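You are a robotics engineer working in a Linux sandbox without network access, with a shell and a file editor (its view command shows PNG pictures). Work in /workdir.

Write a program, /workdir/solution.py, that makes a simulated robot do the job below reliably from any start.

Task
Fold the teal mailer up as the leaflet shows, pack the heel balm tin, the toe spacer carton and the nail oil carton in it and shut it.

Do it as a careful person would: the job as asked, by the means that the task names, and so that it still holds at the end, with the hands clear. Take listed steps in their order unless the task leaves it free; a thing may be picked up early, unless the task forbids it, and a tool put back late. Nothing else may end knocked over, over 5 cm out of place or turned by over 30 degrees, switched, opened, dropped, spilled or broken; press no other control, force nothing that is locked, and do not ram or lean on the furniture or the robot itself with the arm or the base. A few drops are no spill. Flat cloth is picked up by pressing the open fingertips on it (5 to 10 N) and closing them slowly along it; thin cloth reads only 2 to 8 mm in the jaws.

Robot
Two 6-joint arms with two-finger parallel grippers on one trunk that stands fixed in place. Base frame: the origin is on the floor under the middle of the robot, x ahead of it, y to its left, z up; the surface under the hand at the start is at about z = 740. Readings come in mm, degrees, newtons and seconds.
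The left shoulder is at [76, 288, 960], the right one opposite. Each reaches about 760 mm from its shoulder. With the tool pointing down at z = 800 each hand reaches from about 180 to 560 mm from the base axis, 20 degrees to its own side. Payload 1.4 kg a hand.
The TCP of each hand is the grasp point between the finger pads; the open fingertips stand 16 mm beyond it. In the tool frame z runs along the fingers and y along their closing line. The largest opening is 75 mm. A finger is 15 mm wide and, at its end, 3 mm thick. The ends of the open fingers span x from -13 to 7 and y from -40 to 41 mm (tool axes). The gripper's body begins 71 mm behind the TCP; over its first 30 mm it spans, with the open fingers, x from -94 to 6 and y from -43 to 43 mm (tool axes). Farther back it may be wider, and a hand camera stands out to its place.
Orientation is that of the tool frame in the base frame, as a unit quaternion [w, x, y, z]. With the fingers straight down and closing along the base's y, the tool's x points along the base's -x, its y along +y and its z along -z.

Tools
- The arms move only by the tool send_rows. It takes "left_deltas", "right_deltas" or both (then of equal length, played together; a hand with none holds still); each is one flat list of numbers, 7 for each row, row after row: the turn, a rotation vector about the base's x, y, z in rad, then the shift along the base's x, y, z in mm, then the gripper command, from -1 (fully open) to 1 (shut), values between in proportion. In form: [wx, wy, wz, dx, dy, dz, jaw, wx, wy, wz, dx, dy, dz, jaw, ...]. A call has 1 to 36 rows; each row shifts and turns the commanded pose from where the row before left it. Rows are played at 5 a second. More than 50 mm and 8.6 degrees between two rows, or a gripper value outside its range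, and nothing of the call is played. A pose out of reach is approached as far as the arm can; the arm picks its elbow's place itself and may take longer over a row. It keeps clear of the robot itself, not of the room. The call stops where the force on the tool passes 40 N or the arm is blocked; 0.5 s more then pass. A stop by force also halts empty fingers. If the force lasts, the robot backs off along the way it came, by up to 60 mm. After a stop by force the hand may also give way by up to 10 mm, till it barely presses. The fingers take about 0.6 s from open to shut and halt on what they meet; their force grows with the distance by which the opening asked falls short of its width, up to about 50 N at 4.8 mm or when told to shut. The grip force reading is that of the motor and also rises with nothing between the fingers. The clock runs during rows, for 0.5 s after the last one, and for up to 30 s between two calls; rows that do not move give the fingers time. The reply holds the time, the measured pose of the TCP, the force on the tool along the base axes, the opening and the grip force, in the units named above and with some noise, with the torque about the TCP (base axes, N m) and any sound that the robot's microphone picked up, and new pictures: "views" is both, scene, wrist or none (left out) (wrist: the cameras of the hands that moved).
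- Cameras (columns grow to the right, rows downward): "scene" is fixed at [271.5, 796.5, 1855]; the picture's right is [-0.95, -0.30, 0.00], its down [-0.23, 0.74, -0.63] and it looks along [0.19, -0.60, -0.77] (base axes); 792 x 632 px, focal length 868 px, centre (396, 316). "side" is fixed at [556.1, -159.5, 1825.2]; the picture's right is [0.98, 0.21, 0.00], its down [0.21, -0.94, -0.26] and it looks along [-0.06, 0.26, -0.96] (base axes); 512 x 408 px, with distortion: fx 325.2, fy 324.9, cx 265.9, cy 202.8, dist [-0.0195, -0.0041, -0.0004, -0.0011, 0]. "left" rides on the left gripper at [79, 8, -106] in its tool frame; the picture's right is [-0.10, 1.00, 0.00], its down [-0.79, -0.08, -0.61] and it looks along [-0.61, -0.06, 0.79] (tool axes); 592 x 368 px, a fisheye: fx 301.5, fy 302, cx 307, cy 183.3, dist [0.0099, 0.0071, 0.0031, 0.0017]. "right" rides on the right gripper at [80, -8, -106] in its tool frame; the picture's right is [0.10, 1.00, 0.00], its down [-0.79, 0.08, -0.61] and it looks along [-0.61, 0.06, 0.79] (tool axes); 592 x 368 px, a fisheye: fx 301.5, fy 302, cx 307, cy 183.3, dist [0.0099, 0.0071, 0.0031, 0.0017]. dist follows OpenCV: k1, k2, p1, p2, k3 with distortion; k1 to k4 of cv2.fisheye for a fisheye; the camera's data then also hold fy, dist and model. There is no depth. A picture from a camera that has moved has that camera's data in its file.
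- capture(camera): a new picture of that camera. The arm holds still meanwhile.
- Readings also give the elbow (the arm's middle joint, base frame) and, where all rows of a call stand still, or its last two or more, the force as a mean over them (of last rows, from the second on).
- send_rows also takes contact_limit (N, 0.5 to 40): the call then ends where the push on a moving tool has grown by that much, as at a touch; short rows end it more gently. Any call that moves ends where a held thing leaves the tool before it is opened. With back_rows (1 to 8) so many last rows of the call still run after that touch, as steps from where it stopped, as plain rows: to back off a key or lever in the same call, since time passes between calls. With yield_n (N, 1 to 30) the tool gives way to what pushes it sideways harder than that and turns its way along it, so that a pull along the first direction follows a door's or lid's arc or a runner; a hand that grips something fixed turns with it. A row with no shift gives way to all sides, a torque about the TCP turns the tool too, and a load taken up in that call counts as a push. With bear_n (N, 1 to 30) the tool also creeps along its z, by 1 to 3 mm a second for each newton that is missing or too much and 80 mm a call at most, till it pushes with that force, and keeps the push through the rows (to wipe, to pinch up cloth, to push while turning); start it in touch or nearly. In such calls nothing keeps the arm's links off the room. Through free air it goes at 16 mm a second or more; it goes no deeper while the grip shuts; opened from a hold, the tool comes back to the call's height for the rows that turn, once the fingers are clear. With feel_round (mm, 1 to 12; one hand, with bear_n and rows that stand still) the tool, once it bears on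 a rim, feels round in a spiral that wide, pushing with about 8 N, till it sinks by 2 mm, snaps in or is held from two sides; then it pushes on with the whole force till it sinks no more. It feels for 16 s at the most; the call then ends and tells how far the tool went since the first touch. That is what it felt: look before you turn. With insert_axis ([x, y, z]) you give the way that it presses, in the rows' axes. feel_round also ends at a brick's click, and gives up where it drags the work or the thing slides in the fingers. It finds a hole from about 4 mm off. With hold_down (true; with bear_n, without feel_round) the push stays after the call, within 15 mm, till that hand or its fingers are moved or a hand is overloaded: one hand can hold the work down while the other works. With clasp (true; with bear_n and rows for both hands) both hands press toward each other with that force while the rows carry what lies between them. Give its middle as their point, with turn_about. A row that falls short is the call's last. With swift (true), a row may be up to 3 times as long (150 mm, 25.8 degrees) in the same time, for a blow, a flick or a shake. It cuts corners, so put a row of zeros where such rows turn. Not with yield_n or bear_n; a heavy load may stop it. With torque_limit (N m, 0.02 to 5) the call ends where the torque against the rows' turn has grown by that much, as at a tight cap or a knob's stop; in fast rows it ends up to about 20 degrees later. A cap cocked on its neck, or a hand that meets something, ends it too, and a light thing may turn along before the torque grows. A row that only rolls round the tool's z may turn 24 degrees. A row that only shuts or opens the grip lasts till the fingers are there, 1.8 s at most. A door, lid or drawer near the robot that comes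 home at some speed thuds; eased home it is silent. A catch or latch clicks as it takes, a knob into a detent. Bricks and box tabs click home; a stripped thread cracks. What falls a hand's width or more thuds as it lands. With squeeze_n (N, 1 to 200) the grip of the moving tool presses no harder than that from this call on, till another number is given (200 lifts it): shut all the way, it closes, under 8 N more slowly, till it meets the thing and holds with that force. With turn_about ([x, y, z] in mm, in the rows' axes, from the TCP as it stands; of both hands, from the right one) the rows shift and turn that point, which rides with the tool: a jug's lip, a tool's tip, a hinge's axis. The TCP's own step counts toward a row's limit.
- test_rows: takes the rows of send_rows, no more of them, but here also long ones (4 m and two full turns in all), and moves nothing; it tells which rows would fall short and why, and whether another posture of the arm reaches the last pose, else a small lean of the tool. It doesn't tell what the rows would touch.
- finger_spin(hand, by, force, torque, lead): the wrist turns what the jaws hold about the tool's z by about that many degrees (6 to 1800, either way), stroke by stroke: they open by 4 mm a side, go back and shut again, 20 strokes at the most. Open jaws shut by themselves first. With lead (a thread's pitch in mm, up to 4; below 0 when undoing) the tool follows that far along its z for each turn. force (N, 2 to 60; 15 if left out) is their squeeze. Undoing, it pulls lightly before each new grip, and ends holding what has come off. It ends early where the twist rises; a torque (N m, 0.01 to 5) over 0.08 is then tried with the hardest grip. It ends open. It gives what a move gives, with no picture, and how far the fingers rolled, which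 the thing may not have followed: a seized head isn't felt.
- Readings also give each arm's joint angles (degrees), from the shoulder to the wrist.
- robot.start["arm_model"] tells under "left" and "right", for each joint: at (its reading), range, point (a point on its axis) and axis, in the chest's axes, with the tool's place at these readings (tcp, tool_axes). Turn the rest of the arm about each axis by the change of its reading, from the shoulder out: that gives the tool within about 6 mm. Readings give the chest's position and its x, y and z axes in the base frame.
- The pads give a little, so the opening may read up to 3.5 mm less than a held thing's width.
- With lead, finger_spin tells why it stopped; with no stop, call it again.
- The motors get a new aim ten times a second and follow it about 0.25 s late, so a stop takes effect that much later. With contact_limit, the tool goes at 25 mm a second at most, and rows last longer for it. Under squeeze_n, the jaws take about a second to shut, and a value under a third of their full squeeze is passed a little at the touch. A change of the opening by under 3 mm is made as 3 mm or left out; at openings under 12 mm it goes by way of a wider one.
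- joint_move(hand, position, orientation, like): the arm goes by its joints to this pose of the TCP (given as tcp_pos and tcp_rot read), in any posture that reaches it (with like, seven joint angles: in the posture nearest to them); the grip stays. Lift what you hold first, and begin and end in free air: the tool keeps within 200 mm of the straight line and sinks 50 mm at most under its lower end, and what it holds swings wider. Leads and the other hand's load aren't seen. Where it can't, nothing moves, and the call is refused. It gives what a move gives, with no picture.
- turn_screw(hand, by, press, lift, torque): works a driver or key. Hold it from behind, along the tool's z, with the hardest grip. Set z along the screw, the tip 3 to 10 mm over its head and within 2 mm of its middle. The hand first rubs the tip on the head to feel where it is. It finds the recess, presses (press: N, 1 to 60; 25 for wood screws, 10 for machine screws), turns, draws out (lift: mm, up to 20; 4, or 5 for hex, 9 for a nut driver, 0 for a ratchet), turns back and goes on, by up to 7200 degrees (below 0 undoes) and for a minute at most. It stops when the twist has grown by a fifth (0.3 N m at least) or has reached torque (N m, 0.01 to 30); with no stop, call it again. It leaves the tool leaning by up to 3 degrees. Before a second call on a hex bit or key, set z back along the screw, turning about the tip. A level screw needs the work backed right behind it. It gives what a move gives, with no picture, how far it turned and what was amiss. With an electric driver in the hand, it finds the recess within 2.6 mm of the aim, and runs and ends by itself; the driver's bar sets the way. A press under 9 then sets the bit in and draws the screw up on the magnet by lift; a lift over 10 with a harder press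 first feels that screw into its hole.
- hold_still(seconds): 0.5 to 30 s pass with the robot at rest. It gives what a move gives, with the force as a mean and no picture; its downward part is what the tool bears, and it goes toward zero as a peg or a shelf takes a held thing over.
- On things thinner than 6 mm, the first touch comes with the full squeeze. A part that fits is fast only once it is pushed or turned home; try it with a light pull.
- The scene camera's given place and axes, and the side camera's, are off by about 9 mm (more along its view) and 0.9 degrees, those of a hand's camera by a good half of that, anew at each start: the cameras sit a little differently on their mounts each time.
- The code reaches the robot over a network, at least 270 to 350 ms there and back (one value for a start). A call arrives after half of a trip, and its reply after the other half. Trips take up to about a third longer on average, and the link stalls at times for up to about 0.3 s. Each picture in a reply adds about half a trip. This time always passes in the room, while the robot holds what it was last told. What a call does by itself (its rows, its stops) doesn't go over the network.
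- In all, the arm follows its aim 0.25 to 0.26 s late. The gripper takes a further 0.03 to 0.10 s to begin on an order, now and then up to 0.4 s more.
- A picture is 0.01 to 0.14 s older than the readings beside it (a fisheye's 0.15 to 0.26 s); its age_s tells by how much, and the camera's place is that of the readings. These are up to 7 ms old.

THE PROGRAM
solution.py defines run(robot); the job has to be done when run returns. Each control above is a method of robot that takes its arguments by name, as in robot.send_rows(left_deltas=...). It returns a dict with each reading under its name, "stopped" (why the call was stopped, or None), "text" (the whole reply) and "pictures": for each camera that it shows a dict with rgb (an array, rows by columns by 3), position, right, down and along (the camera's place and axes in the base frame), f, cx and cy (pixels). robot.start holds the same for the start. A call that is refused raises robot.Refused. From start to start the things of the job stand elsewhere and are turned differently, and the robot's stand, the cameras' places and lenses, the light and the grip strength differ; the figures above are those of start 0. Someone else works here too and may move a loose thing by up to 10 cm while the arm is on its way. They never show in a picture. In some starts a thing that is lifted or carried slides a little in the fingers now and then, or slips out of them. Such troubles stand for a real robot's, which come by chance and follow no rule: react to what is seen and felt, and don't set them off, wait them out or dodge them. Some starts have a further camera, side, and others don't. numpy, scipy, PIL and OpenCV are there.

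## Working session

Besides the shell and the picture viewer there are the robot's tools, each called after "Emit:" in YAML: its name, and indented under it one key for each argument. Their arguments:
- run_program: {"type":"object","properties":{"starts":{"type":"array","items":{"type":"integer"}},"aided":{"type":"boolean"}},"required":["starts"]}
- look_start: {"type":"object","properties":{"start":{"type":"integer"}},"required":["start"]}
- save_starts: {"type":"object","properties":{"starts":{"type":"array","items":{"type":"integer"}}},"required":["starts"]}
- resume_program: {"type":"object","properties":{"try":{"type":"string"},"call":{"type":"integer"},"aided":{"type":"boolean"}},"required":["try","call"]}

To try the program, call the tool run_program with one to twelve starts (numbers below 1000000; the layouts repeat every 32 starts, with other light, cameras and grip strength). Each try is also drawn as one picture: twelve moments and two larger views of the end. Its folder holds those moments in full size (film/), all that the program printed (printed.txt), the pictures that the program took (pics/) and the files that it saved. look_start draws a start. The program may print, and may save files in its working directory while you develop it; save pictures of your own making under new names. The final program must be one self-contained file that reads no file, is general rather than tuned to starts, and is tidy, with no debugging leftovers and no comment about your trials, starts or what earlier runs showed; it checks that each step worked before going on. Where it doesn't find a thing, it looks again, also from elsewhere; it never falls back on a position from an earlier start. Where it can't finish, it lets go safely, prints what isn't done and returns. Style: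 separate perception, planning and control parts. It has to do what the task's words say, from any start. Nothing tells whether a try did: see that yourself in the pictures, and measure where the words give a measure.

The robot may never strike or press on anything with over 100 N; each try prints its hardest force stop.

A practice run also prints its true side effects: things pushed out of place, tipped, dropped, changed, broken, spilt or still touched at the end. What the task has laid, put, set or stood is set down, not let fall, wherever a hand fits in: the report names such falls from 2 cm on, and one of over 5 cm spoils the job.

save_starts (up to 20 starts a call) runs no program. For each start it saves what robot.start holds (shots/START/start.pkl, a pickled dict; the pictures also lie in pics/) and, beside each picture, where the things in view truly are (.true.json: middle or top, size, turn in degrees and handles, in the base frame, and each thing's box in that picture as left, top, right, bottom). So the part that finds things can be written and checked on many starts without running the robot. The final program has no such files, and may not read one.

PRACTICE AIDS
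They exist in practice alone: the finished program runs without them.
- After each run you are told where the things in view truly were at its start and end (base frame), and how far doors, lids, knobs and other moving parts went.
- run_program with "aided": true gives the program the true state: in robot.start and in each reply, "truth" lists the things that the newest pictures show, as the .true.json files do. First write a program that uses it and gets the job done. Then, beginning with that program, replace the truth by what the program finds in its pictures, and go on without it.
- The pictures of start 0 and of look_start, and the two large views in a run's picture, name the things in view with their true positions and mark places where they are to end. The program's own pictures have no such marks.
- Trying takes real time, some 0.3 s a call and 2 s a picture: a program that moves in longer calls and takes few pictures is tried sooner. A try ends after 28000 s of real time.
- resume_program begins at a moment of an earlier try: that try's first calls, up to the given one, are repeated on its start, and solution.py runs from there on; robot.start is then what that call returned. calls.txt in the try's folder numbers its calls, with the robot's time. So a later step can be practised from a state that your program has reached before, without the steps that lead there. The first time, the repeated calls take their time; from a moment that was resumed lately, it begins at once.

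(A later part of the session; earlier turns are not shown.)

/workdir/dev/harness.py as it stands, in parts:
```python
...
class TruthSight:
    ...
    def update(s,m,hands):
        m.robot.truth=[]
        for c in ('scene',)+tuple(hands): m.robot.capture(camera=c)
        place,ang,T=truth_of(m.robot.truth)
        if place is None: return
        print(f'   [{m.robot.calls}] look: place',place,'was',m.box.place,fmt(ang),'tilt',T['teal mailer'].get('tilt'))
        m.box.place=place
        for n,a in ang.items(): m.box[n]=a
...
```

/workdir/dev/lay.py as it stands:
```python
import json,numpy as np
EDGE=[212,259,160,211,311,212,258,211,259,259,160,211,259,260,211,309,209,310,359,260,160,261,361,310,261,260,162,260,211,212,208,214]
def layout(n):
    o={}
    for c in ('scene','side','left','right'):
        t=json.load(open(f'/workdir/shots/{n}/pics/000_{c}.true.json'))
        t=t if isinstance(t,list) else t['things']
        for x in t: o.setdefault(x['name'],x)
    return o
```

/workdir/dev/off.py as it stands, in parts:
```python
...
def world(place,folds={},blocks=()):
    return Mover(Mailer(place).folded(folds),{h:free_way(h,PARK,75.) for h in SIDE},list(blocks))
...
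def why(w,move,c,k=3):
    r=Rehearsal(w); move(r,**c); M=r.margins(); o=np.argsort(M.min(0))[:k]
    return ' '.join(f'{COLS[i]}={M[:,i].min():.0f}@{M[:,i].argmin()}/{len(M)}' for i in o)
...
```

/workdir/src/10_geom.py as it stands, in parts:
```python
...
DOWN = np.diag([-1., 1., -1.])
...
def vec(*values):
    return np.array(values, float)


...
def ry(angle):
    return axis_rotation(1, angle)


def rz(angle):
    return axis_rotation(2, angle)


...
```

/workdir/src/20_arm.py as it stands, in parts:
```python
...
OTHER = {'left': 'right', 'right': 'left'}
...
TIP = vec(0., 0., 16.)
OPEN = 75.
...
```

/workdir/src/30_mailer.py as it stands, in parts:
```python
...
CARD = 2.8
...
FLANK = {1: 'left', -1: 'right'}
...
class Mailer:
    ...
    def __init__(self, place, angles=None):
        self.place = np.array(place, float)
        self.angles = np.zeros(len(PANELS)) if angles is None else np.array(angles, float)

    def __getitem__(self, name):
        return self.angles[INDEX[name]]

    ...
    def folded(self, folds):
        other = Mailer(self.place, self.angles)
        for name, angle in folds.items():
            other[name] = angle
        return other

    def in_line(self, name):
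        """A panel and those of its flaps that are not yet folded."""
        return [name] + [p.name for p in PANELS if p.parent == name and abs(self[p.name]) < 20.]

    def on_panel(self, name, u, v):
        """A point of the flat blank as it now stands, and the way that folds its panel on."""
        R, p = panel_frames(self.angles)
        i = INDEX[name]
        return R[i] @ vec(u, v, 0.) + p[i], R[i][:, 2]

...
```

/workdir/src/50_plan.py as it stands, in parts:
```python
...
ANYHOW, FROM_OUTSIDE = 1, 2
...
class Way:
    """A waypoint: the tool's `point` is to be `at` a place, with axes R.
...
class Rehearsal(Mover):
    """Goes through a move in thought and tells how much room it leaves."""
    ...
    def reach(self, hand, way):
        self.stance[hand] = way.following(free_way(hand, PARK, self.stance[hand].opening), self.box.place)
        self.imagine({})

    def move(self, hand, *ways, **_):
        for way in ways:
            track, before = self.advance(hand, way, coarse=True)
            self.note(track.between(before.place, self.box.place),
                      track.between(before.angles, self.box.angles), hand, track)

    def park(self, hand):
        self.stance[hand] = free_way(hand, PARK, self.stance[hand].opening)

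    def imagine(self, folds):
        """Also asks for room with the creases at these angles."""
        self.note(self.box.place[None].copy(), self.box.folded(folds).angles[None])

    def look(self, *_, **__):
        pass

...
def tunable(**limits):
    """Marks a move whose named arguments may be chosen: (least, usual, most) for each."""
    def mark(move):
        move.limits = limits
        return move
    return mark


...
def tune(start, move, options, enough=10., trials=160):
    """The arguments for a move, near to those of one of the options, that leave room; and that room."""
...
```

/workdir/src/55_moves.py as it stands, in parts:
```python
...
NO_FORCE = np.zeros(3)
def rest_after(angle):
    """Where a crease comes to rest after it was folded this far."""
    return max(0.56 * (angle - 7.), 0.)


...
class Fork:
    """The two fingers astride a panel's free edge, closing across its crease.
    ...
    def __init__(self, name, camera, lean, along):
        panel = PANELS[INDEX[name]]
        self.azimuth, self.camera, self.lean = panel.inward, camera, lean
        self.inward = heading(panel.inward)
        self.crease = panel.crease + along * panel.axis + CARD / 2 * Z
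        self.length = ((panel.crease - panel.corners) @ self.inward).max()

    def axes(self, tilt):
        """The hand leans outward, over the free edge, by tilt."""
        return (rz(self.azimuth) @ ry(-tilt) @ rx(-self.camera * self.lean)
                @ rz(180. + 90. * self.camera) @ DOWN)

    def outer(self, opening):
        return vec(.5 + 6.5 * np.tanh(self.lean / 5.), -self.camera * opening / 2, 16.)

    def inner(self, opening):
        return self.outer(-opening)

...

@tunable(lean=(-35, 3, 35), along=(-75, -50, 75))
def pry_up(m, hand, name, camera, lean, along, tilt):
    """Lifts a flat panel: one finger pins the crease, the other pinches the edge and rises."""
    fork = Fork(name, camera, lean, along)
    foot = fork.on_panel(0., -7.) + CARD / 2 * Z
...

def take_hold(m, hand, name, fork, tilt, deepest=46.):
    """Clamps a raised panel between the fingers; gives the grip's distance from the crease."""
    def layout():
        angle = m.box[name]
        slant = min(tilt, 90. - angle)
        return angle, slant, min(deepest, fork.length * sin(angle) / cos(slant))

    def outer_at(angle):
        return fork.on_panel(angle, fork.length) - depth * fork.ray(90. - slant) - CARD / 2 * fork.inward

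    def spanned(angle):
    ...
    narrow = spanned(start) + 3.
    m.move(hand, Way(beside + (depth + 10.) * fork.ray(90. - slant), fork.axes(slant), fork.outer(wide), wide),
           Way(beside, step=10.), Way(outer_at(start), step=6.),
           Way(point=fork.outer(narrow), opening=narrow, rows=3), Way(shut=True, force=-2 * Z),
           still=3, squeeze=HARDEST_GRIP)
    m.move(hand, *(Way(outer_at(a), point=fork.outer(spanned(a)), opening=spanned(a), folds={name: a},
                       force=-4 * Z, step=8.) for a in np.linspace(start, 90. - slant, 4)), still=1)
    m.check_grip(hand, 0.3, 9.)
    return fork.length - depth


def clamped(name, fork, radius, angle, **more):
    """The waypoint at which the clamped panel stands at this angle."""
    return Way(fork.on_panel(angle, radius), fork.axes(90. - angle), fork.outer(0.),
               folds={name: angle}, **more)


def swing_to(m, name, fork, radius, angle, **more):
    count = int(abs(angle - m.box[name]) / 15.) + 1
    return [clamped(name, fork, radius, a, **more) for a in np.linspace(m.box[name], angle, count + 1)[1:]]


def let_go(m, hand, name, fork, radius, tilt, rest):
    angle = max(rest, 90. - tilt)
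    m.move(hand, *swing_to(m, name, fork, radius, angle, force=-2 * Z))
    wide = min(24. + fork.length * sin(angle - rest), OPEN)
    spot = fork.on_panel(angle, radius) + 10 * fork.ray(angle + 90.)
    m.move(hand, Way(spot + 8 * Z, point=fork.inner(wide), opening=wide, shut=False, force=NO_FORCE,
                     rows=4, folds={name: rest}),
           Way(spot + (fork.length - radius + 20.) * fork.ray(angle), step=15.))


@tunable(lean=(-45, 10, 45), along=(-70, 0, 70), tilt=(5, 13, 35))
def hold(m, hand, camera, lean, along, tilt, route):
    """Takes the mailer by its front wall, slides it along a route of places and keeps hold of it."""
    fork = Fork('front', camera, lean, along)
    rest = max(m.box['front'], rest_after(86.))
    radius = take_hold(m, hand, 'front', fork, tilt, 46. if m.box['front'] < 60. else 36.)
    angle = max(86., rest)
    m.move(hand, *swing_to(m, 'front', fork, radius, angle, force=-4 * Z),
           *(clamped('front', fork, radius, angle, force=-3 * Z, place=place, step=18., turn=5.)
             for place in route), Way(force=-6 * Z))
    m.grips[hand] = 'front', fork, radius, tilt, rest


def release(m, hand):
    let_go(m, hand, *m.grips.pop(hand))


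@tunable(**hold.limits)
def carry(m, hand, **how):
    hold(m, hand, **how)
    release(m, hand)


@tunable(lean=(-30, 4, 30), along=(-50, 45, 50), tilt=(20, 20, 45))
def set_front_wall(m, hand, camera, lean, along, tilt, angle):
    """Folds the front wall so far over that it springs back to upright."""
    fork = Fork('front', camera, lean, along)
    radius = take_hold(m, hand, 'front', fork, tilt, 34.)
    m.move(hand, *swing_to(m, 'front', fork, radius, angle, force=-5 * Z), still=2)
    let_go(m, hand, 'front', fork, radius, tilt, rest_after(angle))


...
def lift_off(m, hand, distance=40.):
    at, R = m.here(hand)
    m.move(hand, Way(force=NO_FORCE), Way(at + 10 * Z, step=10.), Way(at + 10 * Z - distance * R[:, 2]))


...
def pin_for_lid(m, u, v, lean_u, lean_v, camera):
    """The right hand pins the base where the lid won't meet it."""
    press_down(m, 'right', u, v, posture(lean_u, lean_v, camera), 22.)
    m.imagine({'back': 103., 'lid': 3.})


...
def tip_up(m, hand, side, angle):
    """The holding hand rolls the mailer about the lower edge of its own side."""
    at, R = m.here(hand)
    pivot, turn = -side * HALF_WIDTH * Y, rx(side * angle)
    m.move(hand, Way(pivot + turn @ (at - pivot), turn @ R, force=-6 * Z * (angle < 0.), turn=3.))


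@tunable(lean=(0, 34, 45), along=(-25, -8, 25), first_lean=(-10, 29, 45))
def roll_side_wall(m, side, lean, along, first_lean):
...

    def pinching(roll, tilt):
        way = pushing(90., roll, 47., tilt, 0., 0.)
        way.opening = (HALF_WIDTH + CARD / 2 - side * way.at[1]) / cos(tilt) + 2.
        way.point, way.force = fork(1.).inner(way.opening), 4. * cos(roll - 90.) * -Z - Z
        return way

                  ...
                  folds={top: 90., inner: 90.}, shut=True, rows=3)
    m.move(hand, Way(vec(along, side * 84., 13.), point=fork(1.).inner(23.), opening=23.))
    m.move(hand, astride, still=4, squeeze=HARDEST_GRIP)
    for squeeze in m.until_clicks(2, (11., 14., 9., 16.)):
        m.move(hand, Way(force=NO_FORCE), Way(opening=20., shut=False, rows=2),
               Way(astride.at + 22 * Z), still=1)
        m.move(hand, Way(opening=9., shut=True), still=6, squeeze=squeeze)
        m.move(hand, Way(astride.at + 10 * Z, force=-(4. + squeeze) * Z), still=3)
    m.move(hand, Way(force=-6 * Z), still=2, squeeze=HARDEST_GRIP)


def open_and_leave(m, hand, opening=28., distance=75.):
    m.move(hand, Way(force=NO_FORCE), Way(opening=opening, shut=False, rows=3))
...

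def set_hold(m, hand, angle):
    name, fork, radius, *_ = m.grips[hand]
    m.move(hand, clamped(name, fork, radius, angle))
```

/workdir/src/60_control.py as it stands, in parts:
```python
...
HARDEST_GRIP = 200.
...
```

View /workdir/v/a.png

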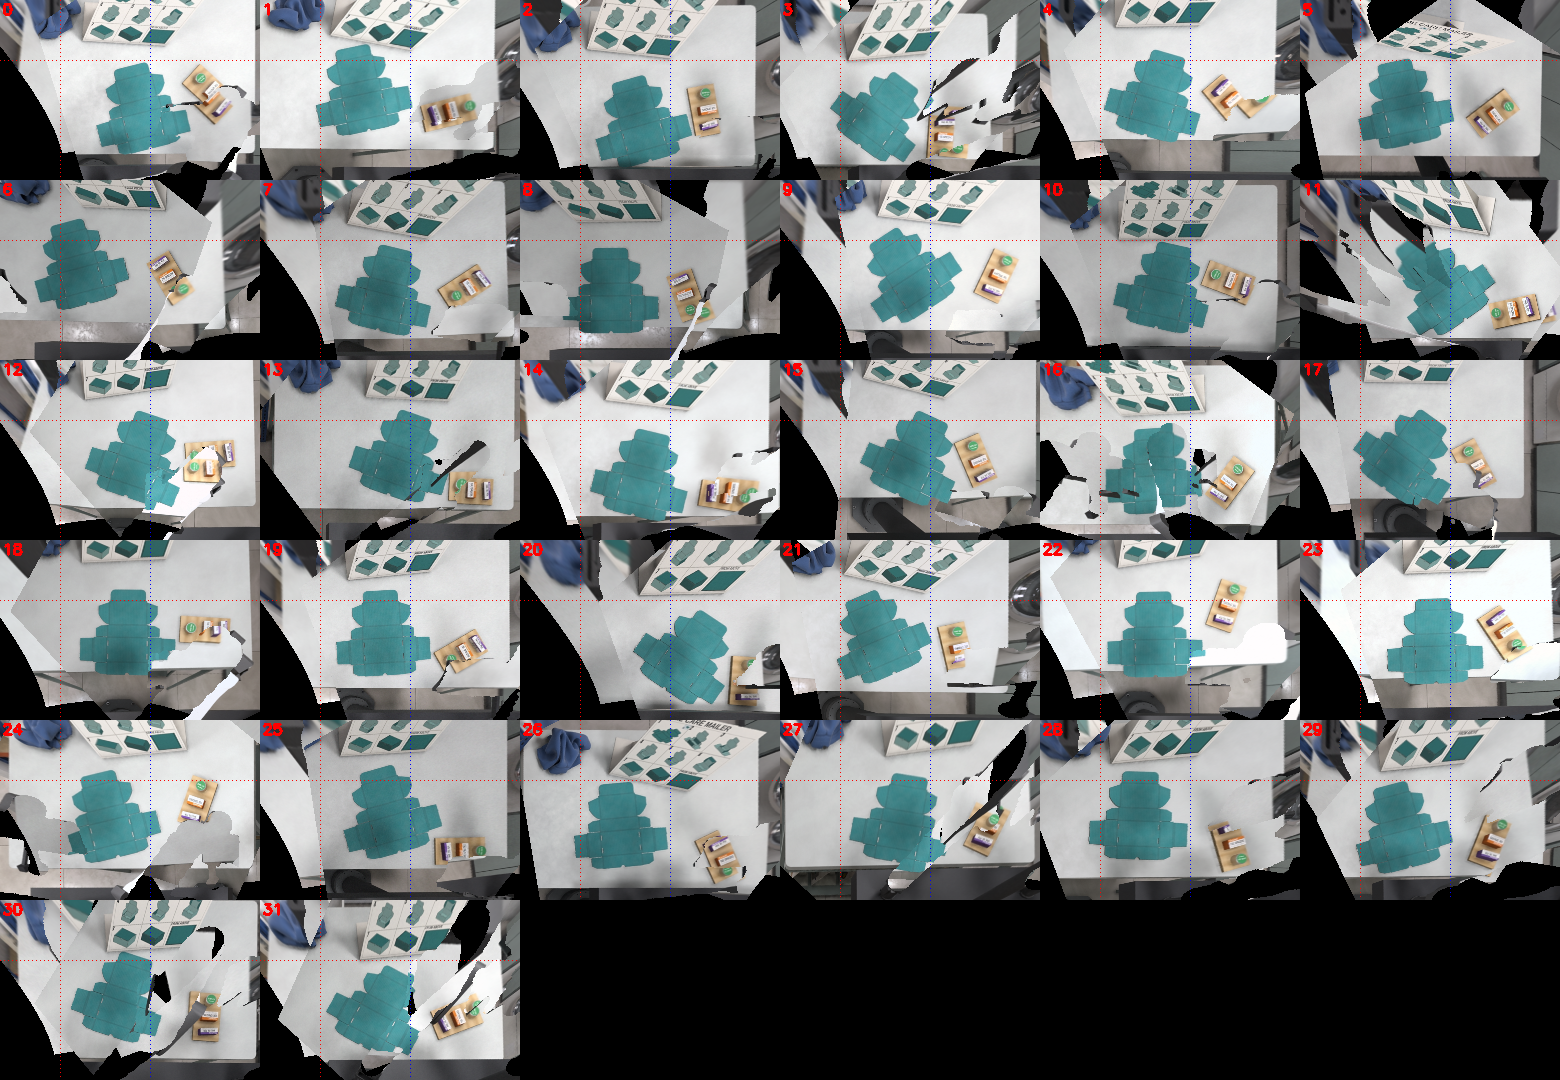

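```bash
cd /workdir && cat > dev/maps.py <<'E'
import os; os.environ['OPENBLAS_NUM_THREADS']='1'; os.environ['OMP_NUM_THREADS']='1'
exec(open('/workdir/dev/off.py').read())
class Chain:
    def __init__(s,w,trials=100): s.w=Rehearsal(w); s.rooms=[]; s.trials=trials; s.why=[]; s.cs=[]
    def do(s,move,options):
        c,l=tune(s.w,move,options if isinstance(options,list) else [options],10.,s.trials); s.rooms.append(l); s.why.append(why(s.w,move,c,2)); s.cs.append(c); s.w=Rehearsal(s.w); return move(s.w,**c)
def chainB(place):
    c=Chain(world(place,{'front':44}))
    c.do(set_front_wall,dict(hand='left',camera=1,angle=150)); c.w.park('left')
    c.do(pin_for_lid,{}); c.do(lift_lid,{}); c.do(raise_back_wall,{}); lift_off(c.w,'right',90.); c.do(set_back_wall,dict(angle=160))
    return c
def chainC(place):
    c=Chain(world(place,{'front':82,'back':82,'lid':5}))
    c.do(hold,dict(hand='right',camera=-1,lean=30,along=-63,tilt=11,route=[]))
    c.do(fold_front_ear,dict(side=1,angle=158)); c.do(fold_back_ear,dict(side=1,angle=160)); c.w.park('left'); release(c.w,'right'); c.w.park('right')
    c.do(hold,dict(hand='left',camera=1,lean=30,along=63,tilt=11,route=[]))
    c.do(fold_front_ear,dict(side=-1,angle=158)); c.do(fold_back_ear,dict(side=-1,angle=160)); c.do(stand_back_wall,dict(side=-1)); set_hold(c.w,'left',92.)
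    c.do(roll_side_wall,dict(side=-1)); release(c.w,'left'); c.w.box['front']=90; c.do(roll_side_wall,dict(side=1))
    return c
G={'front':90,'back':90,'lid':5}; G.update({f+k:90 for f in('left','right') for k in(' front ear',' back ear',' outer',' top',' inner')})
def sw(*v): return dict(zip(('first_u','first_v','first_camera','last_u','last_v','last_camera'),v))
def chainD(place):
    c=Chain(world(place,G))
    c.do(fold_wing,dict(side=1,camera=-1,lean=54,**sw(3,33,220,-53,-15,249))); c.do(fold_wing,dict(side=-1,camera=1,lean=48,**sw(-1,46,144,-53,27,257)))
    c.do(fold_tuck,[dict(side=-1,camera=-1,angle=115)]); c.w.park('right'); c.do(shut_lid,[dict(side=-1,camera=-1)])
    return c
if __name__=='__main__' and len(sys.argv)>1:
    f=globals()['chain'+sys.argv[1]]
    for place in itertools.product(*(eval(a) for a in sys.argv[2:5])):
        t=time.time(); c=f(place); i=np.argmin(c.rooms); print(place,np.round(c.rooms).astype(int),i,c.why[i],f'{time.time()-t:.0f}s',flush=True)
E
(python3 dev/maps.py B 390,430 90,130,170,210 75,90,105 > /tmp/B.txt &
python3 dev/maps.py C 370,425 30,80,130,180,230 -40,-20,0 > /tmp/C.txt; wait); cat /tmp/B.txt /tmp/C.txt
```

```text
(390, 90, 75) [  6 -18   4 -32   6] 3 Rbox=-32@17/27 arms=-11@16/27 5s
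(390, 90, 90) [ 6  0  0 -8  6] 3 Rbox=-8@16/27 Lbox=19@22/27 5s
(390, 90, 105) [ 6  5  3 -3  6] 3 Rbox=-3@16/27 Ltrunk=-0@0/27 5s
(390, 130, 75) [  6 -18  13 -33   6] 3 Rbox=-33@17/27 Lik=-18@0/27 4s
(390, 130, 90) [ 6 -1  0 -8  6] 3 Rbox=-8@16/27 Lbox=19@22/27 4s
(390, 130, 105) [ 6  4  2 -4  6] 3 Rbox=-4@16/27 Ltrunk=-2@0/27 4s
(390, 170, 75) [  6 -18  13 -45  -5] 3 Lik=-45@0/27 Rbox=-33@17/27 4s
(390, 170, 90) [ 6 -1 -1 -8  6] 3 Rbox=-8@16/27 Lik=9@0/27 4s
(390, 170, 105) [ 6  3  1 -4  6] 3 Rbox=-4@16/27 Ltrunk=-2@0/27 4s
(390, 210, 75) [  6 -18   1 -52 -29] 3 Lik=-52@0/27 Rbox=-33@17/27 4s
(390, 210, 90) [ 6 -2 -1 -9  6] 3 Rbox=-9@16/27 Lik=1@0/27 4s
(390, 210, 105) [ 6  2  1 -6  2] 3 Ltrunk=-6@0/27 Rbox=-6@16/27 4s
(430, 90, 75) [ 6 -2 -2 -9  6] 3 Rbox=-9@16/27 Lik=1@0/27 4s
(430, 90, 90) [ 6  1  2 -7  6] 3 Rbox=-7@16/27 Lbox=19@22/27 4s
(430, 90, 105) [ 6  5  7 -2  6] 3 Rbox=-2@16/27 Ltrunk=6@0/27 4s
(430, 130, 75) [  6 -18   5 -34   6] 3 Lik=-34@0/27 Rbox=-32@17/27 4s
(430, 130, 90) [ 6  1  1 -7  6] 3 Rbox=-7@16/27 Lbox=18@22/27 4s
(430, 130, 105) [ 6  4  5 -3  6] 3 Rbox=-3@16/27 Ltrunk=6@0/27 4s
(430, 170, 75) [  6 -18   4 -42 -15] 3 Lik=-42@0/27 Rbox=-33@17/27 4s
(430, 170, 90) [ 6  0  0 -8  6] 3 Rbox=-8@16/27 Lik=7@0/27 4s
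(430, 170, 105) [ 6  4  4 -4  6] 3 Rbox=-4@16/27 Ltrunk=5@0/27 4s
(430, 210, 75) [  6 -18  -3 -61 -52] 3 Lik=-61@0/27 Rbox=-33@17/27 4s
(430, 210, 90) [  6 -20   3 -31   6] 3 Rbox=-31@17/27 Lik=-15@0/27 4s
(430, 210, 105) [ 6  3  3 -5  6] 3 Rbox=-5@16/27 Ltrunk=3@0/27 4s
(370, 30, -40) [  6  11   3   6  -5  -3  11 -46   4] 7 Rtrunk=-46@0/30 Rik=-44@0/30 10s
(370, 30, -20) [  6  11  11   6   6   5   8 -14   3] 7 Rtrunk=-14@0/30 Lbox=-14@0/30 8s
(370, 30, 0) [ 6 15 13  6 16 13  8 -1  8] 7 Lbox=-1@0/30 Rbox=7@17/30 4s
(370, 80, -40) [  6  13   1   6  -5 -14  10 -46   5] 7 Rtrunk=-46@0/30 arms=-32@28/30 9s
(370, 80, -20) [  6  14  11   6   6   6   7 -14  -2] 7 Lbox=-14@0/30 Rtrunk=-14@0/30 7s
(370, 80, 0) [ 6 16 13  6 16 11  9 -7  6] 7 Lbox=-7@0/30 Rbox=6@17/30 5s
(370, 130, -40) [  6  13   1   6 -15 -11  10 -52 -15] 7 arms=-52@28/30 Rtrunk=-46@0/30 7s
(370, 130, -20) [  6  11  11   6   6   1   9 -13   2] 7 arms=-13@28/30 Lbox=-11@0/30 8s
(370, 130, 0) [  6  14  11   6  16   9   9 -12   5] 7 Lbox=-12@0/30 Rbox=4@17/30 5s
(370, 180, -40) [  6  11   1   6 -16 -11  10 -46 -40] 7 Rtrunk=-46@0/30 arms=-45@18/30 7s
(370, 180, -20) [  6  11  10   6   6   4  10 -23  -3] 7 arms=-23@28/30 Rtrunk=-14@0/30 7s
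(370, 180, 0) [  6  13  11   6  16   8   8 -14   4] 7 Lbox=-14@0/30 arms=1@28/30 5s
(370, 230, -40) [  6   3  -5   6 -27 -11  10 -65 -72] 8 Lik=-72@0/30 Rik=-36@9/30 7s
(370, 230, -20) [  6  14   9   6   1   2  10 -21 -14] 7 arms=-21@28/30 Rbox=-14@20/30 7s
(370, 230, 0) [  6   8  10   6  16   7   7 -13   4] 7 Lbox=-13@0/30 arms=-6@28/30 7s
(425, 30, -40) [  6  10 -11   6  13   2  10 -48  -4] 7 Rtrunk=-48@4/30 Rik=-35@3/30 7s
(425, 30, -20) [  6  14  10   6  11   7   7 -14   9] 7 Lbox=-14@0/30 Rtrunk=0@4/30 6s
(425, 30, 0) [ 6 16 11  6 16 11  2 -5  9] 7 Lbox=-5@0/30 Rbox=6@17/30 5s
(425, 80, -40) [  6  11 -11   6  11   2  10 -46 -27] 7 Rtrunk=-46@0/30 arms=-41@28/30 7s
(425, 80, -20) [  6  14  10   6  11   6   7 -14   9] 7 Lbox=-14@0/30 Rtrunk=-8@3/30 6s
(425, 80, 0) [ 6 16 11  6 16 11  3 -9  9] 7 Lbox=-9@0/30 Rbox=5@17/30 5s
(425, 130, -40) [  6  12 -12   6   6  -3  10 -46 -55] 8 Lik=-55@0/30 Rbox=1@0/30 7s
(425, 130, -20) [  6  13   9   6  11   5  10 -10   8] 7 arms=-10@28/30 Lbox=-10@0/30 6s
(425, 130, 0) [  6  12  10   6  16  10   3 -13   9] 7 Lbox=-13@0/30 Rbox=4@17/30 5s
(425, 180, -40) [  6   7 -14   6  -9  -5  10 -50 -85] 8 Lik=-85@0/30 Rik=-15@0/30 8s
(425, 180, -20) [  6  11   3   6  12   4  10 -20 -12] 7 arms=-20@28/30 Rbox=-17@18/30 7s
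(425, 180, 0) [  6  11  11   6  16   7   2 -14   9] 7 Lbox=-14@0/30 Rbox=4@17/30 6s
(425, 230, -40) [   6    9  -17    6  -21  -12   10  -69 -115] 8 Lik=-115@0/30 Rik=-57@0/30 8s
(425, 230, -20) [  6   7   1   6  14   4  10 -20 -16] 7 arms=-20@28/30 Rbox=-16@20/30 6s
(425, 230, 0) [  6  15  11   6  16   7  -1 -13   9] 7 Lbox=-13@0/30 arms=-4@28/30 6s
```

```bash
cd /workdir && (python3 dev/maps.py B 410,450,490 80,140,200,260 95,110,125 > /tmp/B.txt; python3 dev/maps.py C 370,425 80,180,280 -10,10,20 > /tmp/C.txt ) &
cd /workdir; python3 dev/maps.py D 350,385,420 -40,20,80,140 -15,0,15 > /tmp/D.txt; wait; cut -c1-90 /tmp/B.txt /tmp/C.txt /tmp/D.txt
```

```text
(410, 80, 95) [ 6  3  3 -5  6] 3 Rbox=-5@16/27 Lbox=19@22/27 5s
(410, 80, 110) [-11   6   3 -32   6] 3 Ltrunk=-32@0/27 Rbox=0@16/27 5s
(410, 80, 125) [-43   6 -20 -46  -2] 3 Ltrunk=-46@0/27 Lik=-1@3/27 5s
(410, 140, 95) [ 6  0  2 -7  6] 3 Rbox=-7@16/27 Lbox=19@22/27 4s
(410, 140, 110) [  6   5   3 -32   6] 3 Ltrunk=-32@0/27 Rbox=-3@16/27 4s
(410, 140, 125) [-19   6 -20 -46  -2] 3 Ltrunk=-46@0/27 Rbox=2@16/27 4s
(410, 200, 95) [ 6 -1  0 -8  6] 3 Rbox=-8@16/27 Lik=9@0/27 4s
(410, 200, 110) [  6   4   4 -32   6] 3 Ltrunk=-32@0/27 Rbox=-4@16/27 4s
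(410, 200, 125) [  6   6 -20 -46  -1] 3 Ltrunk=-46@0/27 Rbox=-2@16/27 4s
(410, 260, 95) [  6  -2  -2 -10   6] 3 Lik=-10@0/27 Rbox=-9@16/27 5s
(410, 260, 110) [  6   0   0 -32   6] 3 Ltrunk=-32@0/27 Rbox=-8@16/27 5s
(410, 260, 125) [  6   3 -20 -46  -2] 3 Ltrunk=-46@0/27 Rbox=-5@16/27 4s
(450, 80, 95) [ 6  4  4 -4  6] 3 Rbox=-4@16/27 Lbox=19@22/27 4s
(450, 80, 110) [-24   6   8   0   6] 0 Lik=-24@0/25 Rik=6@0/25 4s
(450, 80, 125) [-68   6   2 -32   6] 0 Lik=-68@0/25 Rik=6@0/25 4s
(450, 140, 95) [ 6  1  3 -6  6] 3 Rbox=-6@16/27 Lbox=19@22/27 4s
(450, 140, 110) [ 6  6  6 -2  6] 3 Rbox=-2@16/27 Ltrunk=4@0/27 4s
(450, 140, 125) [-25   6   2 -32   6] 3 Ltrunk=-32@0/27 Rbox=0@16/27 5s
(450, 200, 95) [ 6  0  1 -8  6] 3 Rbox=-8@16/27 Lik=8@0/27 5s
(450, 200, 110) [ 6  3  3 -4  6] 3 Rbox=-4@16/27 Ltrunk=1@0/27 5s
(450, 200, 125) [  6   6   2 -32   6] 3 Ltrunk=-32@0/27 Rbox=-1@16/27 7s
(450, 260, 95) [  6  -1  -1 -14   6] 3 Lik=-14@0/27 Rbox=-8@16/27 7s
(450, 260, 110) [ 6 -1 -1 -9  6] 3 Rbox=-9@16/27 Ltrunk=-5@0/27 7s
(450, 260, 125) [  6   4   1 -32   6] 3 Ltrunk=-32@0/27 Rbox=-4@16/27 6s
(490, 80, 95) [ 6  3  3 -5  6] 3 Rbox=-5@16/27 Lbox=19@22/27 6s
(490, 80, 110) [-47   6   8   1   6] 0 Lik=-47@0/25 Rik=6@0/25 6s
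(490, 80, 125) [-95   6   5  -6   6] 0 Lik=-95@0/25 Rik=6@0/25 6s
(490, 140, 95) [ 6  2  3 -5  6] 3 Rbox=-5@16/27 Lbox=19@22/27 7s
(490, 140, 110) [-3  4  6 -4  6] 3 Rbox=-4@16/27 Ltrunk=13@0/27 6s
(490, 140, 125) [-52   6   9  -6   6] 0 Lik=-52@0/25 Rik=6@0/25 6s
(490, 200, 95) [ 6 -1  0 -9  6] 3 Rbox=-9@16/27 Lik=6@0/27 5s
(490, 200, 110) [ 6  1  2 -7  6] 3 Rbox=-7@16/27 Rik=10@0/27 6s
(490, 200, 125) [-14   6   6  -5   6] 0 Lik=-14@0/25 Rik=6@0/25 6s
(490, 260, 95) [  6   1   1 -29   6] 3 Lik=-29@0/27 Rbox=-7@16/27 6s
(490, 260, 110) [ 6 -1 -1 -5  6] 3 Rbox=-5@16/27 Rik=2@0/27 7s
(490, 260, 125) [ 6  2  3 -7 -3] 3 Ltrunk=-7@0/27 Rbox=-2@16/27 7s
(370, 80, -10) [  6  11  11   6  10   7  10 -13   9] 7 Lbox=-13@0/30 Rtrunk=-4@5/30 7s
(370, 80, 10) [ 6 11 13  6 16 11  1  1 -2] 8 Ltrunk=-2@28/30 Lbox=4@17/30 6s
(370, 80, 20) [ 6  5 11  6 16  9 -9  8 -3] 6 Rbox=-9@4/8 Rik=14@7/8 8s
(370, 180, -10) [  6  11  10   6  12   7   9 -12   9] 7 Lbox=-12@0/30 arms=-9@28/30 6s
(370, 180, 10) [  6  11  13   6  16   9  -1 -11  -4] 7 Lbox=-11@0/30 Rbox=4@17/30 6s
(370, 180, 20) [ 6  5 13  6 15 11 -9 -3 -8] 6 Rbox=-9@4/8 Rik=1@7/8 6s
(370, 280, -10) [  6  10   9   6  10   4  10 -24 -18] 7 arms=-24@28/30 Rik=-20@26/30 10s
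(370, 280, 10) [  6  12  10   6  16   5  -9 -13  -4] 7 Lbox=-13@0/30 arms=-3@28/30 10s
(370, 280, 20) [  6   4  11   6  16   5 -31 -14 -10] 6 Rik=-31@2/8 Rtab=-14@2/8 10s
(425, 80, -10) [  6  11  10   6  16   8   9 -14   9] 7 Lbox=-14@0/30 Rbox=4@17/30 11s
(425, 80, 10) [ 6 15 13  6 15 10 -8 -1  9] 6 Rbox=-8@4/8 Rik=5@7/8 7s
(425, 80, 20) [  6  12  10   6  16   9 -15   8   9] 6 Rbox=-15@3/8 Rik=-15@7/8 11s
(425, 180, -10) [  6  14  10   6  16   7   9 -11  10] 7 Lbox=-11@0/30 arms=-7@28/30 10s
(425, 180, 10) [  6  12  10   6  16  10  -8 -12   9] 7 Lbox=-12@0/30 Rbox=4@17/30 5s
(425, 180, 20) [  6  11  13   6  16   6 -36  -5   9] 6 Rik=-36@7/8 Rbox=-11@4/8 5s
(425, 280, -10) [  6  12   2   6  13   5   6 -28 -21] 7 arms=-28@28/30 Rik=-22@26/30 7s
(425, 280, 10) [  6  11  11   6  14  -1 -28 -14   5] 6 Rik=-28@2/8 Rtab=-17@2/8 8s
(425, 280, 20) [  6  13  10   6   7   4 -66 -14   5] 6 Rik=-66@2/8 Rbox=-11@4/8 7s
(350, -40, -15) [  6   6 -33  -2] 2 Rik=-33@15/25 Rtrunk=-27@15/25 8s
(350, -40, 0) [  6   6 -29  -7] 2 Rik=-29@15/25 Rtrunk=-10@15/25 5s
(350, -40, 15) [  0 -30 -22  -1] 1 Lik=-30@6/30 Rik=6@0/30 5s
(350, 20, -15) [  6   6 -22  -4] 2 Rtrunk=-22@15/25 Rik=-16@15/25 5s
(350, 20, 0) [  6   6 -14  -7] 2 Rik=-14@15/25 Rtrunk=-4@15/25 5s
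(350, 20, 15) [ 6 -7 -9 -1] 2 Rik=-9@15/25 Lik=6@0/25 5s
(350, 80, -15) [  6  -2 -17  -7] 2 Rtrunk=-17@15/25 Rik=1@15/25 6s
(350, 80, 0) [ 6  6  1 -6] 3 Rtrunk=-6@15/28 Lik=6@0/28 6s
(350, 80, 15) [ 6  6  2 -1] 3 Rtrunk=-1@16/27 Lik=6@0/27 6s
(350, 140, -15) [  6  -9 -11 -11] 3 Rtrunk=-11@15/27 arms=-1@17/27 5s
(350, 140, 0) [ 6  6  2 -7] 3 Rtrunk=-7@16/28 Lik=6@0/28 5s
(350, 140, 15) [ 6  6  6 -2] 3 Rtrunk=-2@16/27 Lik=6@0/27 5s
(385, -40, -15) [ 6  6 -7 -2] 2 Rtrunk=-7@15/25 Rik=-4@0/25 5s
(385, -40, 0) [  6   6 -15   6] 2 Rtrunk=-15@15/25 Rik=-14@15/25 6s
(385, -40, 15) [-14 -26 -10   6] 1 Lik=-26@6/33 Rik=6@0/33 7s
(385, 20, -15) [ 6  0 -4  1] 2 Rik=-4@15/25 Rtrunk=-3@15/25 8s
(385, 20, 0) [ 6  6 -5  6] 2 Rik=-5@15/25 Lik=6@0/25 8s
(385, 20, 15) [-1 -5 -1  6] 1 Lik=-5@6/31 Rik=6@0/31 9s
(385, 80, -15) [  6 -13   4   5] 1 Lik=-13@0/41 Rbox=-0@10/41 8s
(385, 80, 0) [6 6 6 6] 0 Lik=6@0/30 Lbox=20@10/30 9s
(385, 80, 15) [6 6 6 6] 0 Lik=6@0/30 Rik=12@29/30 9s
(385, 140, -15) [  6 -24   6   3] 1 Lik=-24@0/41 Rik=5@26/41 9s
(385, 140, 0) [6 5 6 6] 1 Lik=5@0/41 Rik=6@0/41 9s
(385, 140, 15) [6 6 6 6] 2 Rik=6@9/25 Lik=6@0/25 6s
(420, -40, -15) [ 6 -7  0 -7] 3 Lbox=-7@11/27 Lik=3@8/27 8s
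(420, -40, 0) [ 6  6 -6  6] 2 Rik=-6@15/25 Lik=6@0/25 8s
(420, -40, 15) [-39 -22 -13   6] 0 Rik=-39@29/30 Lbox=4@18/30 8s
(420, 20, -15) [  6 -28   5  -4] 1 Lik=-28@0/41 Rik=-2@26/41 10s
(420, 20, 0) [6 6 2 6] 2 Rik=2@15/25 Lik=6@0/25 7s
(420, 20, 15) [-26  -3   2   6] 0 Rik=-26@29/30 Lik=6@0/30 8s
(420, 80, -15) [  6 -46   6  -3] 1 Lik=-46@0/41 Rik=-8@26/41 6s
(420, 80, 0) [6 6 6 6] 0 Lik=6@0/30 Lbox=16@10/30 5s
(420, 80, 15) [-5  6 -8  6] 2 Rik=-8@0/25 Lik=6@0/25 6s
(420, 140, -15) [  6 -49   6  -3] 1 Lik=-49@0/41 Rbox=5@10/41 8s
(420, 140, 0) [ 6 -2  6  6] 1 Lik=-2@40/41 Rik=6@0/41 8s
(420, 140, 15) [-12   6 -22   6] 2 Rik=-22@0/25 Rbox=-8@15/25 8s
```

```bash
cd /workdir && cp -r src /tmp/src_ctx7 && cp -r src src_ctx7 && sed -i 's/^PARK = .*/PARK = vec(-25, 5, 90, 82, 65, -30)/' src/50_plan.py && python3 - <<'E'
import re
def sub(f,a,b,n=1):
    s=open(f).read(); assert s.count(a)>=1,(f,a); open(f,'w').write(s.replace(a,b) if n==0 else s.replace(a,b,n))
f='src/55_moves.py'
s=open(f).read()
i=s.index('@tunable(lean=(-45, 10, 45), along=(-70, 0, 70)'); j=s.index('@tunable(**hold.limits)')
s=s[:i]+'''@tunable(lean=(-45, 10, 45), along=(-70, 0, 70), tilt=(5, 13, 35))
def hold(m, hand, camera, lean, along, tilt, route=()):
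    """Takes the mailer by its front wall, slides it along a route of places and keeps hold of it."""
    fork = Fork('front', camera, lean, along)
    radius, rest = take_hold(m, hand, fork, tilt, 46. if m.box['front'] < 60. else 36.)
    m.grips[hand] = let_go, fork, radius, tilt, max(rest, rest_after(86.))
    m.move(hand, *swing_to(m, fork, radius, max(86., rest), force=-4 * Z))
    slide(m, hand, route)


@tunable()
def slide(m, hand, route):
    _, fork, radius, *_ = m.grips[hand]
    m.move(hand, *(clamped(fork, radius, m.box['front'], force=-3 * Z, place=place, step=18., turn=5.)
                   for place in route), Way(force=-6 * Z))


def stand_front_wall(m, hand):
    _, fork, radius, *_ = m.grips[hand]
    m.move(hand, clamped(fork, radius, 92.))


def release(m, hand):
    """Ends whatever hold the hand has on the mailer."""
    if hand in m.grips:
        how, *arguments = m.grips.pop(hand)
        how(m, hand, *arguments)


'''+s[j:]
s=s.replace("def take_hold(m, hand, name, fork, tilt, deepest=46.):\n    \"\"\"Clamps a raised panel between the fingers; gives the grip's distance from the crease.\"\"\"\n","def take_hold(m, hand, fork, tilt, deepest):\n    \"\"\"Clamps a raised panel; gives the grip's distance from the crease and the angle that the panel had.\"\"\"\n    name = fork.name\n\n")
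s=s.replace("    return fork.length - depth\n","    return fork.length - depth, start\n")
s=s.replace("self.azimuth, self.camera, self.lean = panel.inward, camera, lean","self.name, self.azimuth, self.camera, self.lean = name, panel.inward, camera, lean")
s=s.replace("def clamped(name, fork,","def clamped(fork,").replace("""fork.outer(0.),
               folds={name: angle}, **more)""","""fork.outer(0.),
               folds={fork.name: angle}, **more)""")
i=s.index('def swing_to('); j=s.index('    wide = min(24. + fork.length')
s=s[:i]+'''def swing_to(m, fork, radius, angle, **more):
    start = m.box[fork.name]
    count = int(abs(angle - start) / 15.) + 1
    return [clamped(fork, radius, a, **more) for a in np.linspace(start, angle, count + 1)[1:]]


def let_go(m, hand, fork, radius, tilt, rest):
    rest = m.box.locked.get(fork.name, rest)
    angle = max(rest, 90. - tilt)
    m.move(hand, *swing_to(m, fork, radius, angle, force=-2 * Z))
'''+s[j:]
s=s.replace("rows=4, folds={name: rest})","rows=4, folds={fork.name: rest})")
s=s.replace("""    radius = take_hold(m, hand, 'front', fork, tilt, 34.)
    m.move(hand, *swing_to(m, 'front', fork, radius, angle, force=-5 * Z), still=2)
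    let_go(m, hand, 'front', fork,""","""    radius, _ = take_hold(m, hand, fork, tilt, 34.)
    m.move(hand, *swing_to(m, fork, radius, angle, force=-5 * Z), still=2)
    let_go(m, hand, fork,""")
s=s.replace("""    m.imagine({'back': 103., 'lid': 3.})""","""    m.grips['right'] = lift_off, 90.
    m.imagine({'back': 103., 'lid': 3.})""")
s=s.replace('''@tunable(lean=(-35, 3, 35), along=(-75, -50, 75))
def pry_up(m, hand, name, camera, lean, along, tilt):
    """Lifts a flat panel: one finger pins the crease, the other pinches the edge and rises."""
''','''@tunable(u=(-30, 30, 150), v=(-60, 0, 60), lean=(-25, 0, 25), camera=(0, 180, 360))
def drag_blank(m, hand, u, v, lean, camera, route):
    """Slides the flat blank under the open fingertips."""
    spot, R = vec(u, v, CARD), rz(camera) @ ry(lean) @ rz(180.) @ DOWN
    m.reach(hand, Way(spot + 35 * Z, R, TIP, OPEN))
    m.look(hand)
    m.move(hand, Way(spot + 6 * Z, step=12.), Way(spot, step=3.), Way(force=-8 * Z))
    m.move(hand, *(Way(spot, R, place=place, step=12.) for place in route), still=2)
    m.move(hand, Way(force=NO_FORCE), Way(spot + 35 * Z))


@tunable(lean=(-35, 3, 35), along=(-75, -50, 75))
def pry_up(m, hand, camera, lean, along):
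    """Lifts the flat front wall: one finger pins the crease, the other pinches the edge and rises."""
    name, tilt = 'front', 38.
''')
i=s.index('@tunable(lean=(0, 34, 45), along=(-25, -8, 25)'); j=s.index('    def pinching(roll, tilt):')
s=s[:i]+'''def side_panels(side):
    return [f'{FLANK[side]} {part}' for part in ('outer', 'top', 'inner', 'front ear', 'back ear')]


def on_side_wall(m, side, lean, along, wall, roll, radius, tilt, opening, force):
    """The waypoint at which the inner finger holds a side wall at an angle, rolled over by another."""
    outer, top, inner, *_ = side_panels(side)
    fork, folds = Fork(outer, -side, lean, 0.), {outer: wall, top: roll / 2, inner: roll / 2}
    spot, normal = m.box.folded(folds).on_panel(inner, along, side * (173.1 + radius))
    return Way(spot - CARD / 2 * normal, fork.axes(tilt), fork.inner(opening + 6. * (roll < 90.)), opening,
               force=force * normal, folds=folds, step=14.)


@tunable(lean=(-10, 29, 45), along=(-35, -8, 35))
def raise_side_wall(m, side, lean, along):
    """While the other hand tips the mailer, the fingers get under a side wall and swing it up."""
    def pushing(wall, roll, radius, tilt, force):
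        return on_side_wall(m, side, lean, along, wall, roll, radius, tilt, 0., force)

    hand, under = FLANK[side], vec(along, side * 212., 12.)
    first = pushing(0., 0., 40., 52., 0.)
    m.reach(hand, Way(under + vec(0., side * 50., 35.), first.R, first.point, 0.,
                      touch=dict.fromkeys(side_panels(side), ANYHOW)))
    m.look(hand)
    tip_up(m, OTHER[hand], side, 11.)
    m.move(hand, Way(under + side * 35 * Y, folds={hand + ' outer': 20.}), Way(under))
    m.move(hand, pushing(28., 5., 42., 52., 1.5))
    tip_up(m, OTHER[hand], side, -11.)
    last = pushing(rest_after(90.), 0., 42., 52., 0.)
    m.move(hand, pushing(45., 8., 42., 52., 1.7), pushing(65., 8., 38., 48., 1.8), pushing(90., 10., 30., 42., 2.5),
           pushing(65., 4., 38., 48., .8), last, Way(last.at + side * 45 * Y))


@tunable(lean=(0, 34, 45), along=(-25, -8, 25), first_lean=(-10, 29, 45))
def roll_side_wall(m, side, lean, along, first_lean):
    """Rolls a raised side wall over the ears and pinches it until its tabs are in their slots."""
    hand = FLANK[side]
    outer, top, inner, *_ = side_panels(side)
    fork, rolled = Fork(outer, -side, lean, 0.), m.box[top] + m.box[inner]

    def pushing(wall, roll, *more):
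        share = min((wall + roll) / 150., 1.)
        return on_side_wall(m, side, first_lean + share * (lean - first_lean), along, wall, max(roll, rolled), *more)

    def outside():
        return pushing(m.box[outer], 0., 42., 52., 0., 0.)

    first = outside()
    m.reach(hand, Way(first.at + vec(0., side * 40., rolled / 3), first.R, first.point, 0.,
                      touch=dict.fromkeys(side_panels(side), ANYHOW)))
    m.look(hand)
    m.move(hand, outside(), pushing(max(65., m.box[outer]), 8., 38., 48., 0., 1.), pushing(88., 10., 42., 35., 0., 2.))
    m.move(hand, pushing(92., 45., 47., 25., 60., 4.), pushing(92., 70., 47., 18., 70., 4.),
           pushing(91., 95., 47., 12., 64., 4.))

'''+s[j:].replace('fork(1.).','fork.')
s=s.replace("""    m.move(hand, Way(force=-6 * Z), still=2, squeeze=HARDEST_GRIP)
""","""    m.move(hand, Way(force=-6 * Z), still=2, squeeze=HARDEST_GRIP)
    m.box.lock({'front': 90., **dict(zip(side_panels(side), (90., 82., 98., 90., 90.)))})
    m.grips[hand] = open_and_leave,
""")
s=s[:s.index('\n\ndef set_hold')]
open(f,'w').write(s)
sub('src/30_mailer.py','''np.array(angles, float)

''','''np.array(angles, float)
        self.locked = {}

''')
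sub('src/30_mailer.py','''    def in_line(self''','''    def lock(self, folds):
        """Notes that tabs now keep these creases at these angles."""
        self.locked.update(folds)
        self.angles = self.folded(folds).angles

    def in_line(self''')
E
grep -n "look: place" runs/036_start0/printed.txt | tail -4; grep -n "look: place" runs/039_start0/printed.txt | tail -3
```

```text
2:   [256] look: place [386.  79.   4.] was [386.   78.9   4.5] LFE=87 LBE=84 RFE=90 RBE=90 RO=90 RT=79 RI=101 tilt 0
32:   [294] look: place [400.5  85.1   4.4] was [386.  79.   4.] fr=89 ba=90 LFE=90 LBE=90 LO=90 LT=82 LI=97 tilt 0
25:   [381] look: place [393.7  81.4   6. ] was [393.7  81.4   6. ] fr=89 ba=90 LFE=90 LO=90 LT=82 LI=97 LW=87 RT=79 RI=101 RW=86 tu=54 tilt 0
29:   [387] look: place [393.7  81.4   6. ] was [393.7  81.4   6. ] fr=89 ba=91 li=38 LFE=90 LO=90 LT=82 LI=97 LW=87 RT=79 RW=87 tu=89 tilt 0
46:   [413] look: place [385.   78.6   7.2] was [393.7  81.4   6. ] fr=89 ba=91 li=91 LFE=90 LO=90 LT=82 LI=97 LW=89 RO=90 RT=79 tu=88 tilt 0
```

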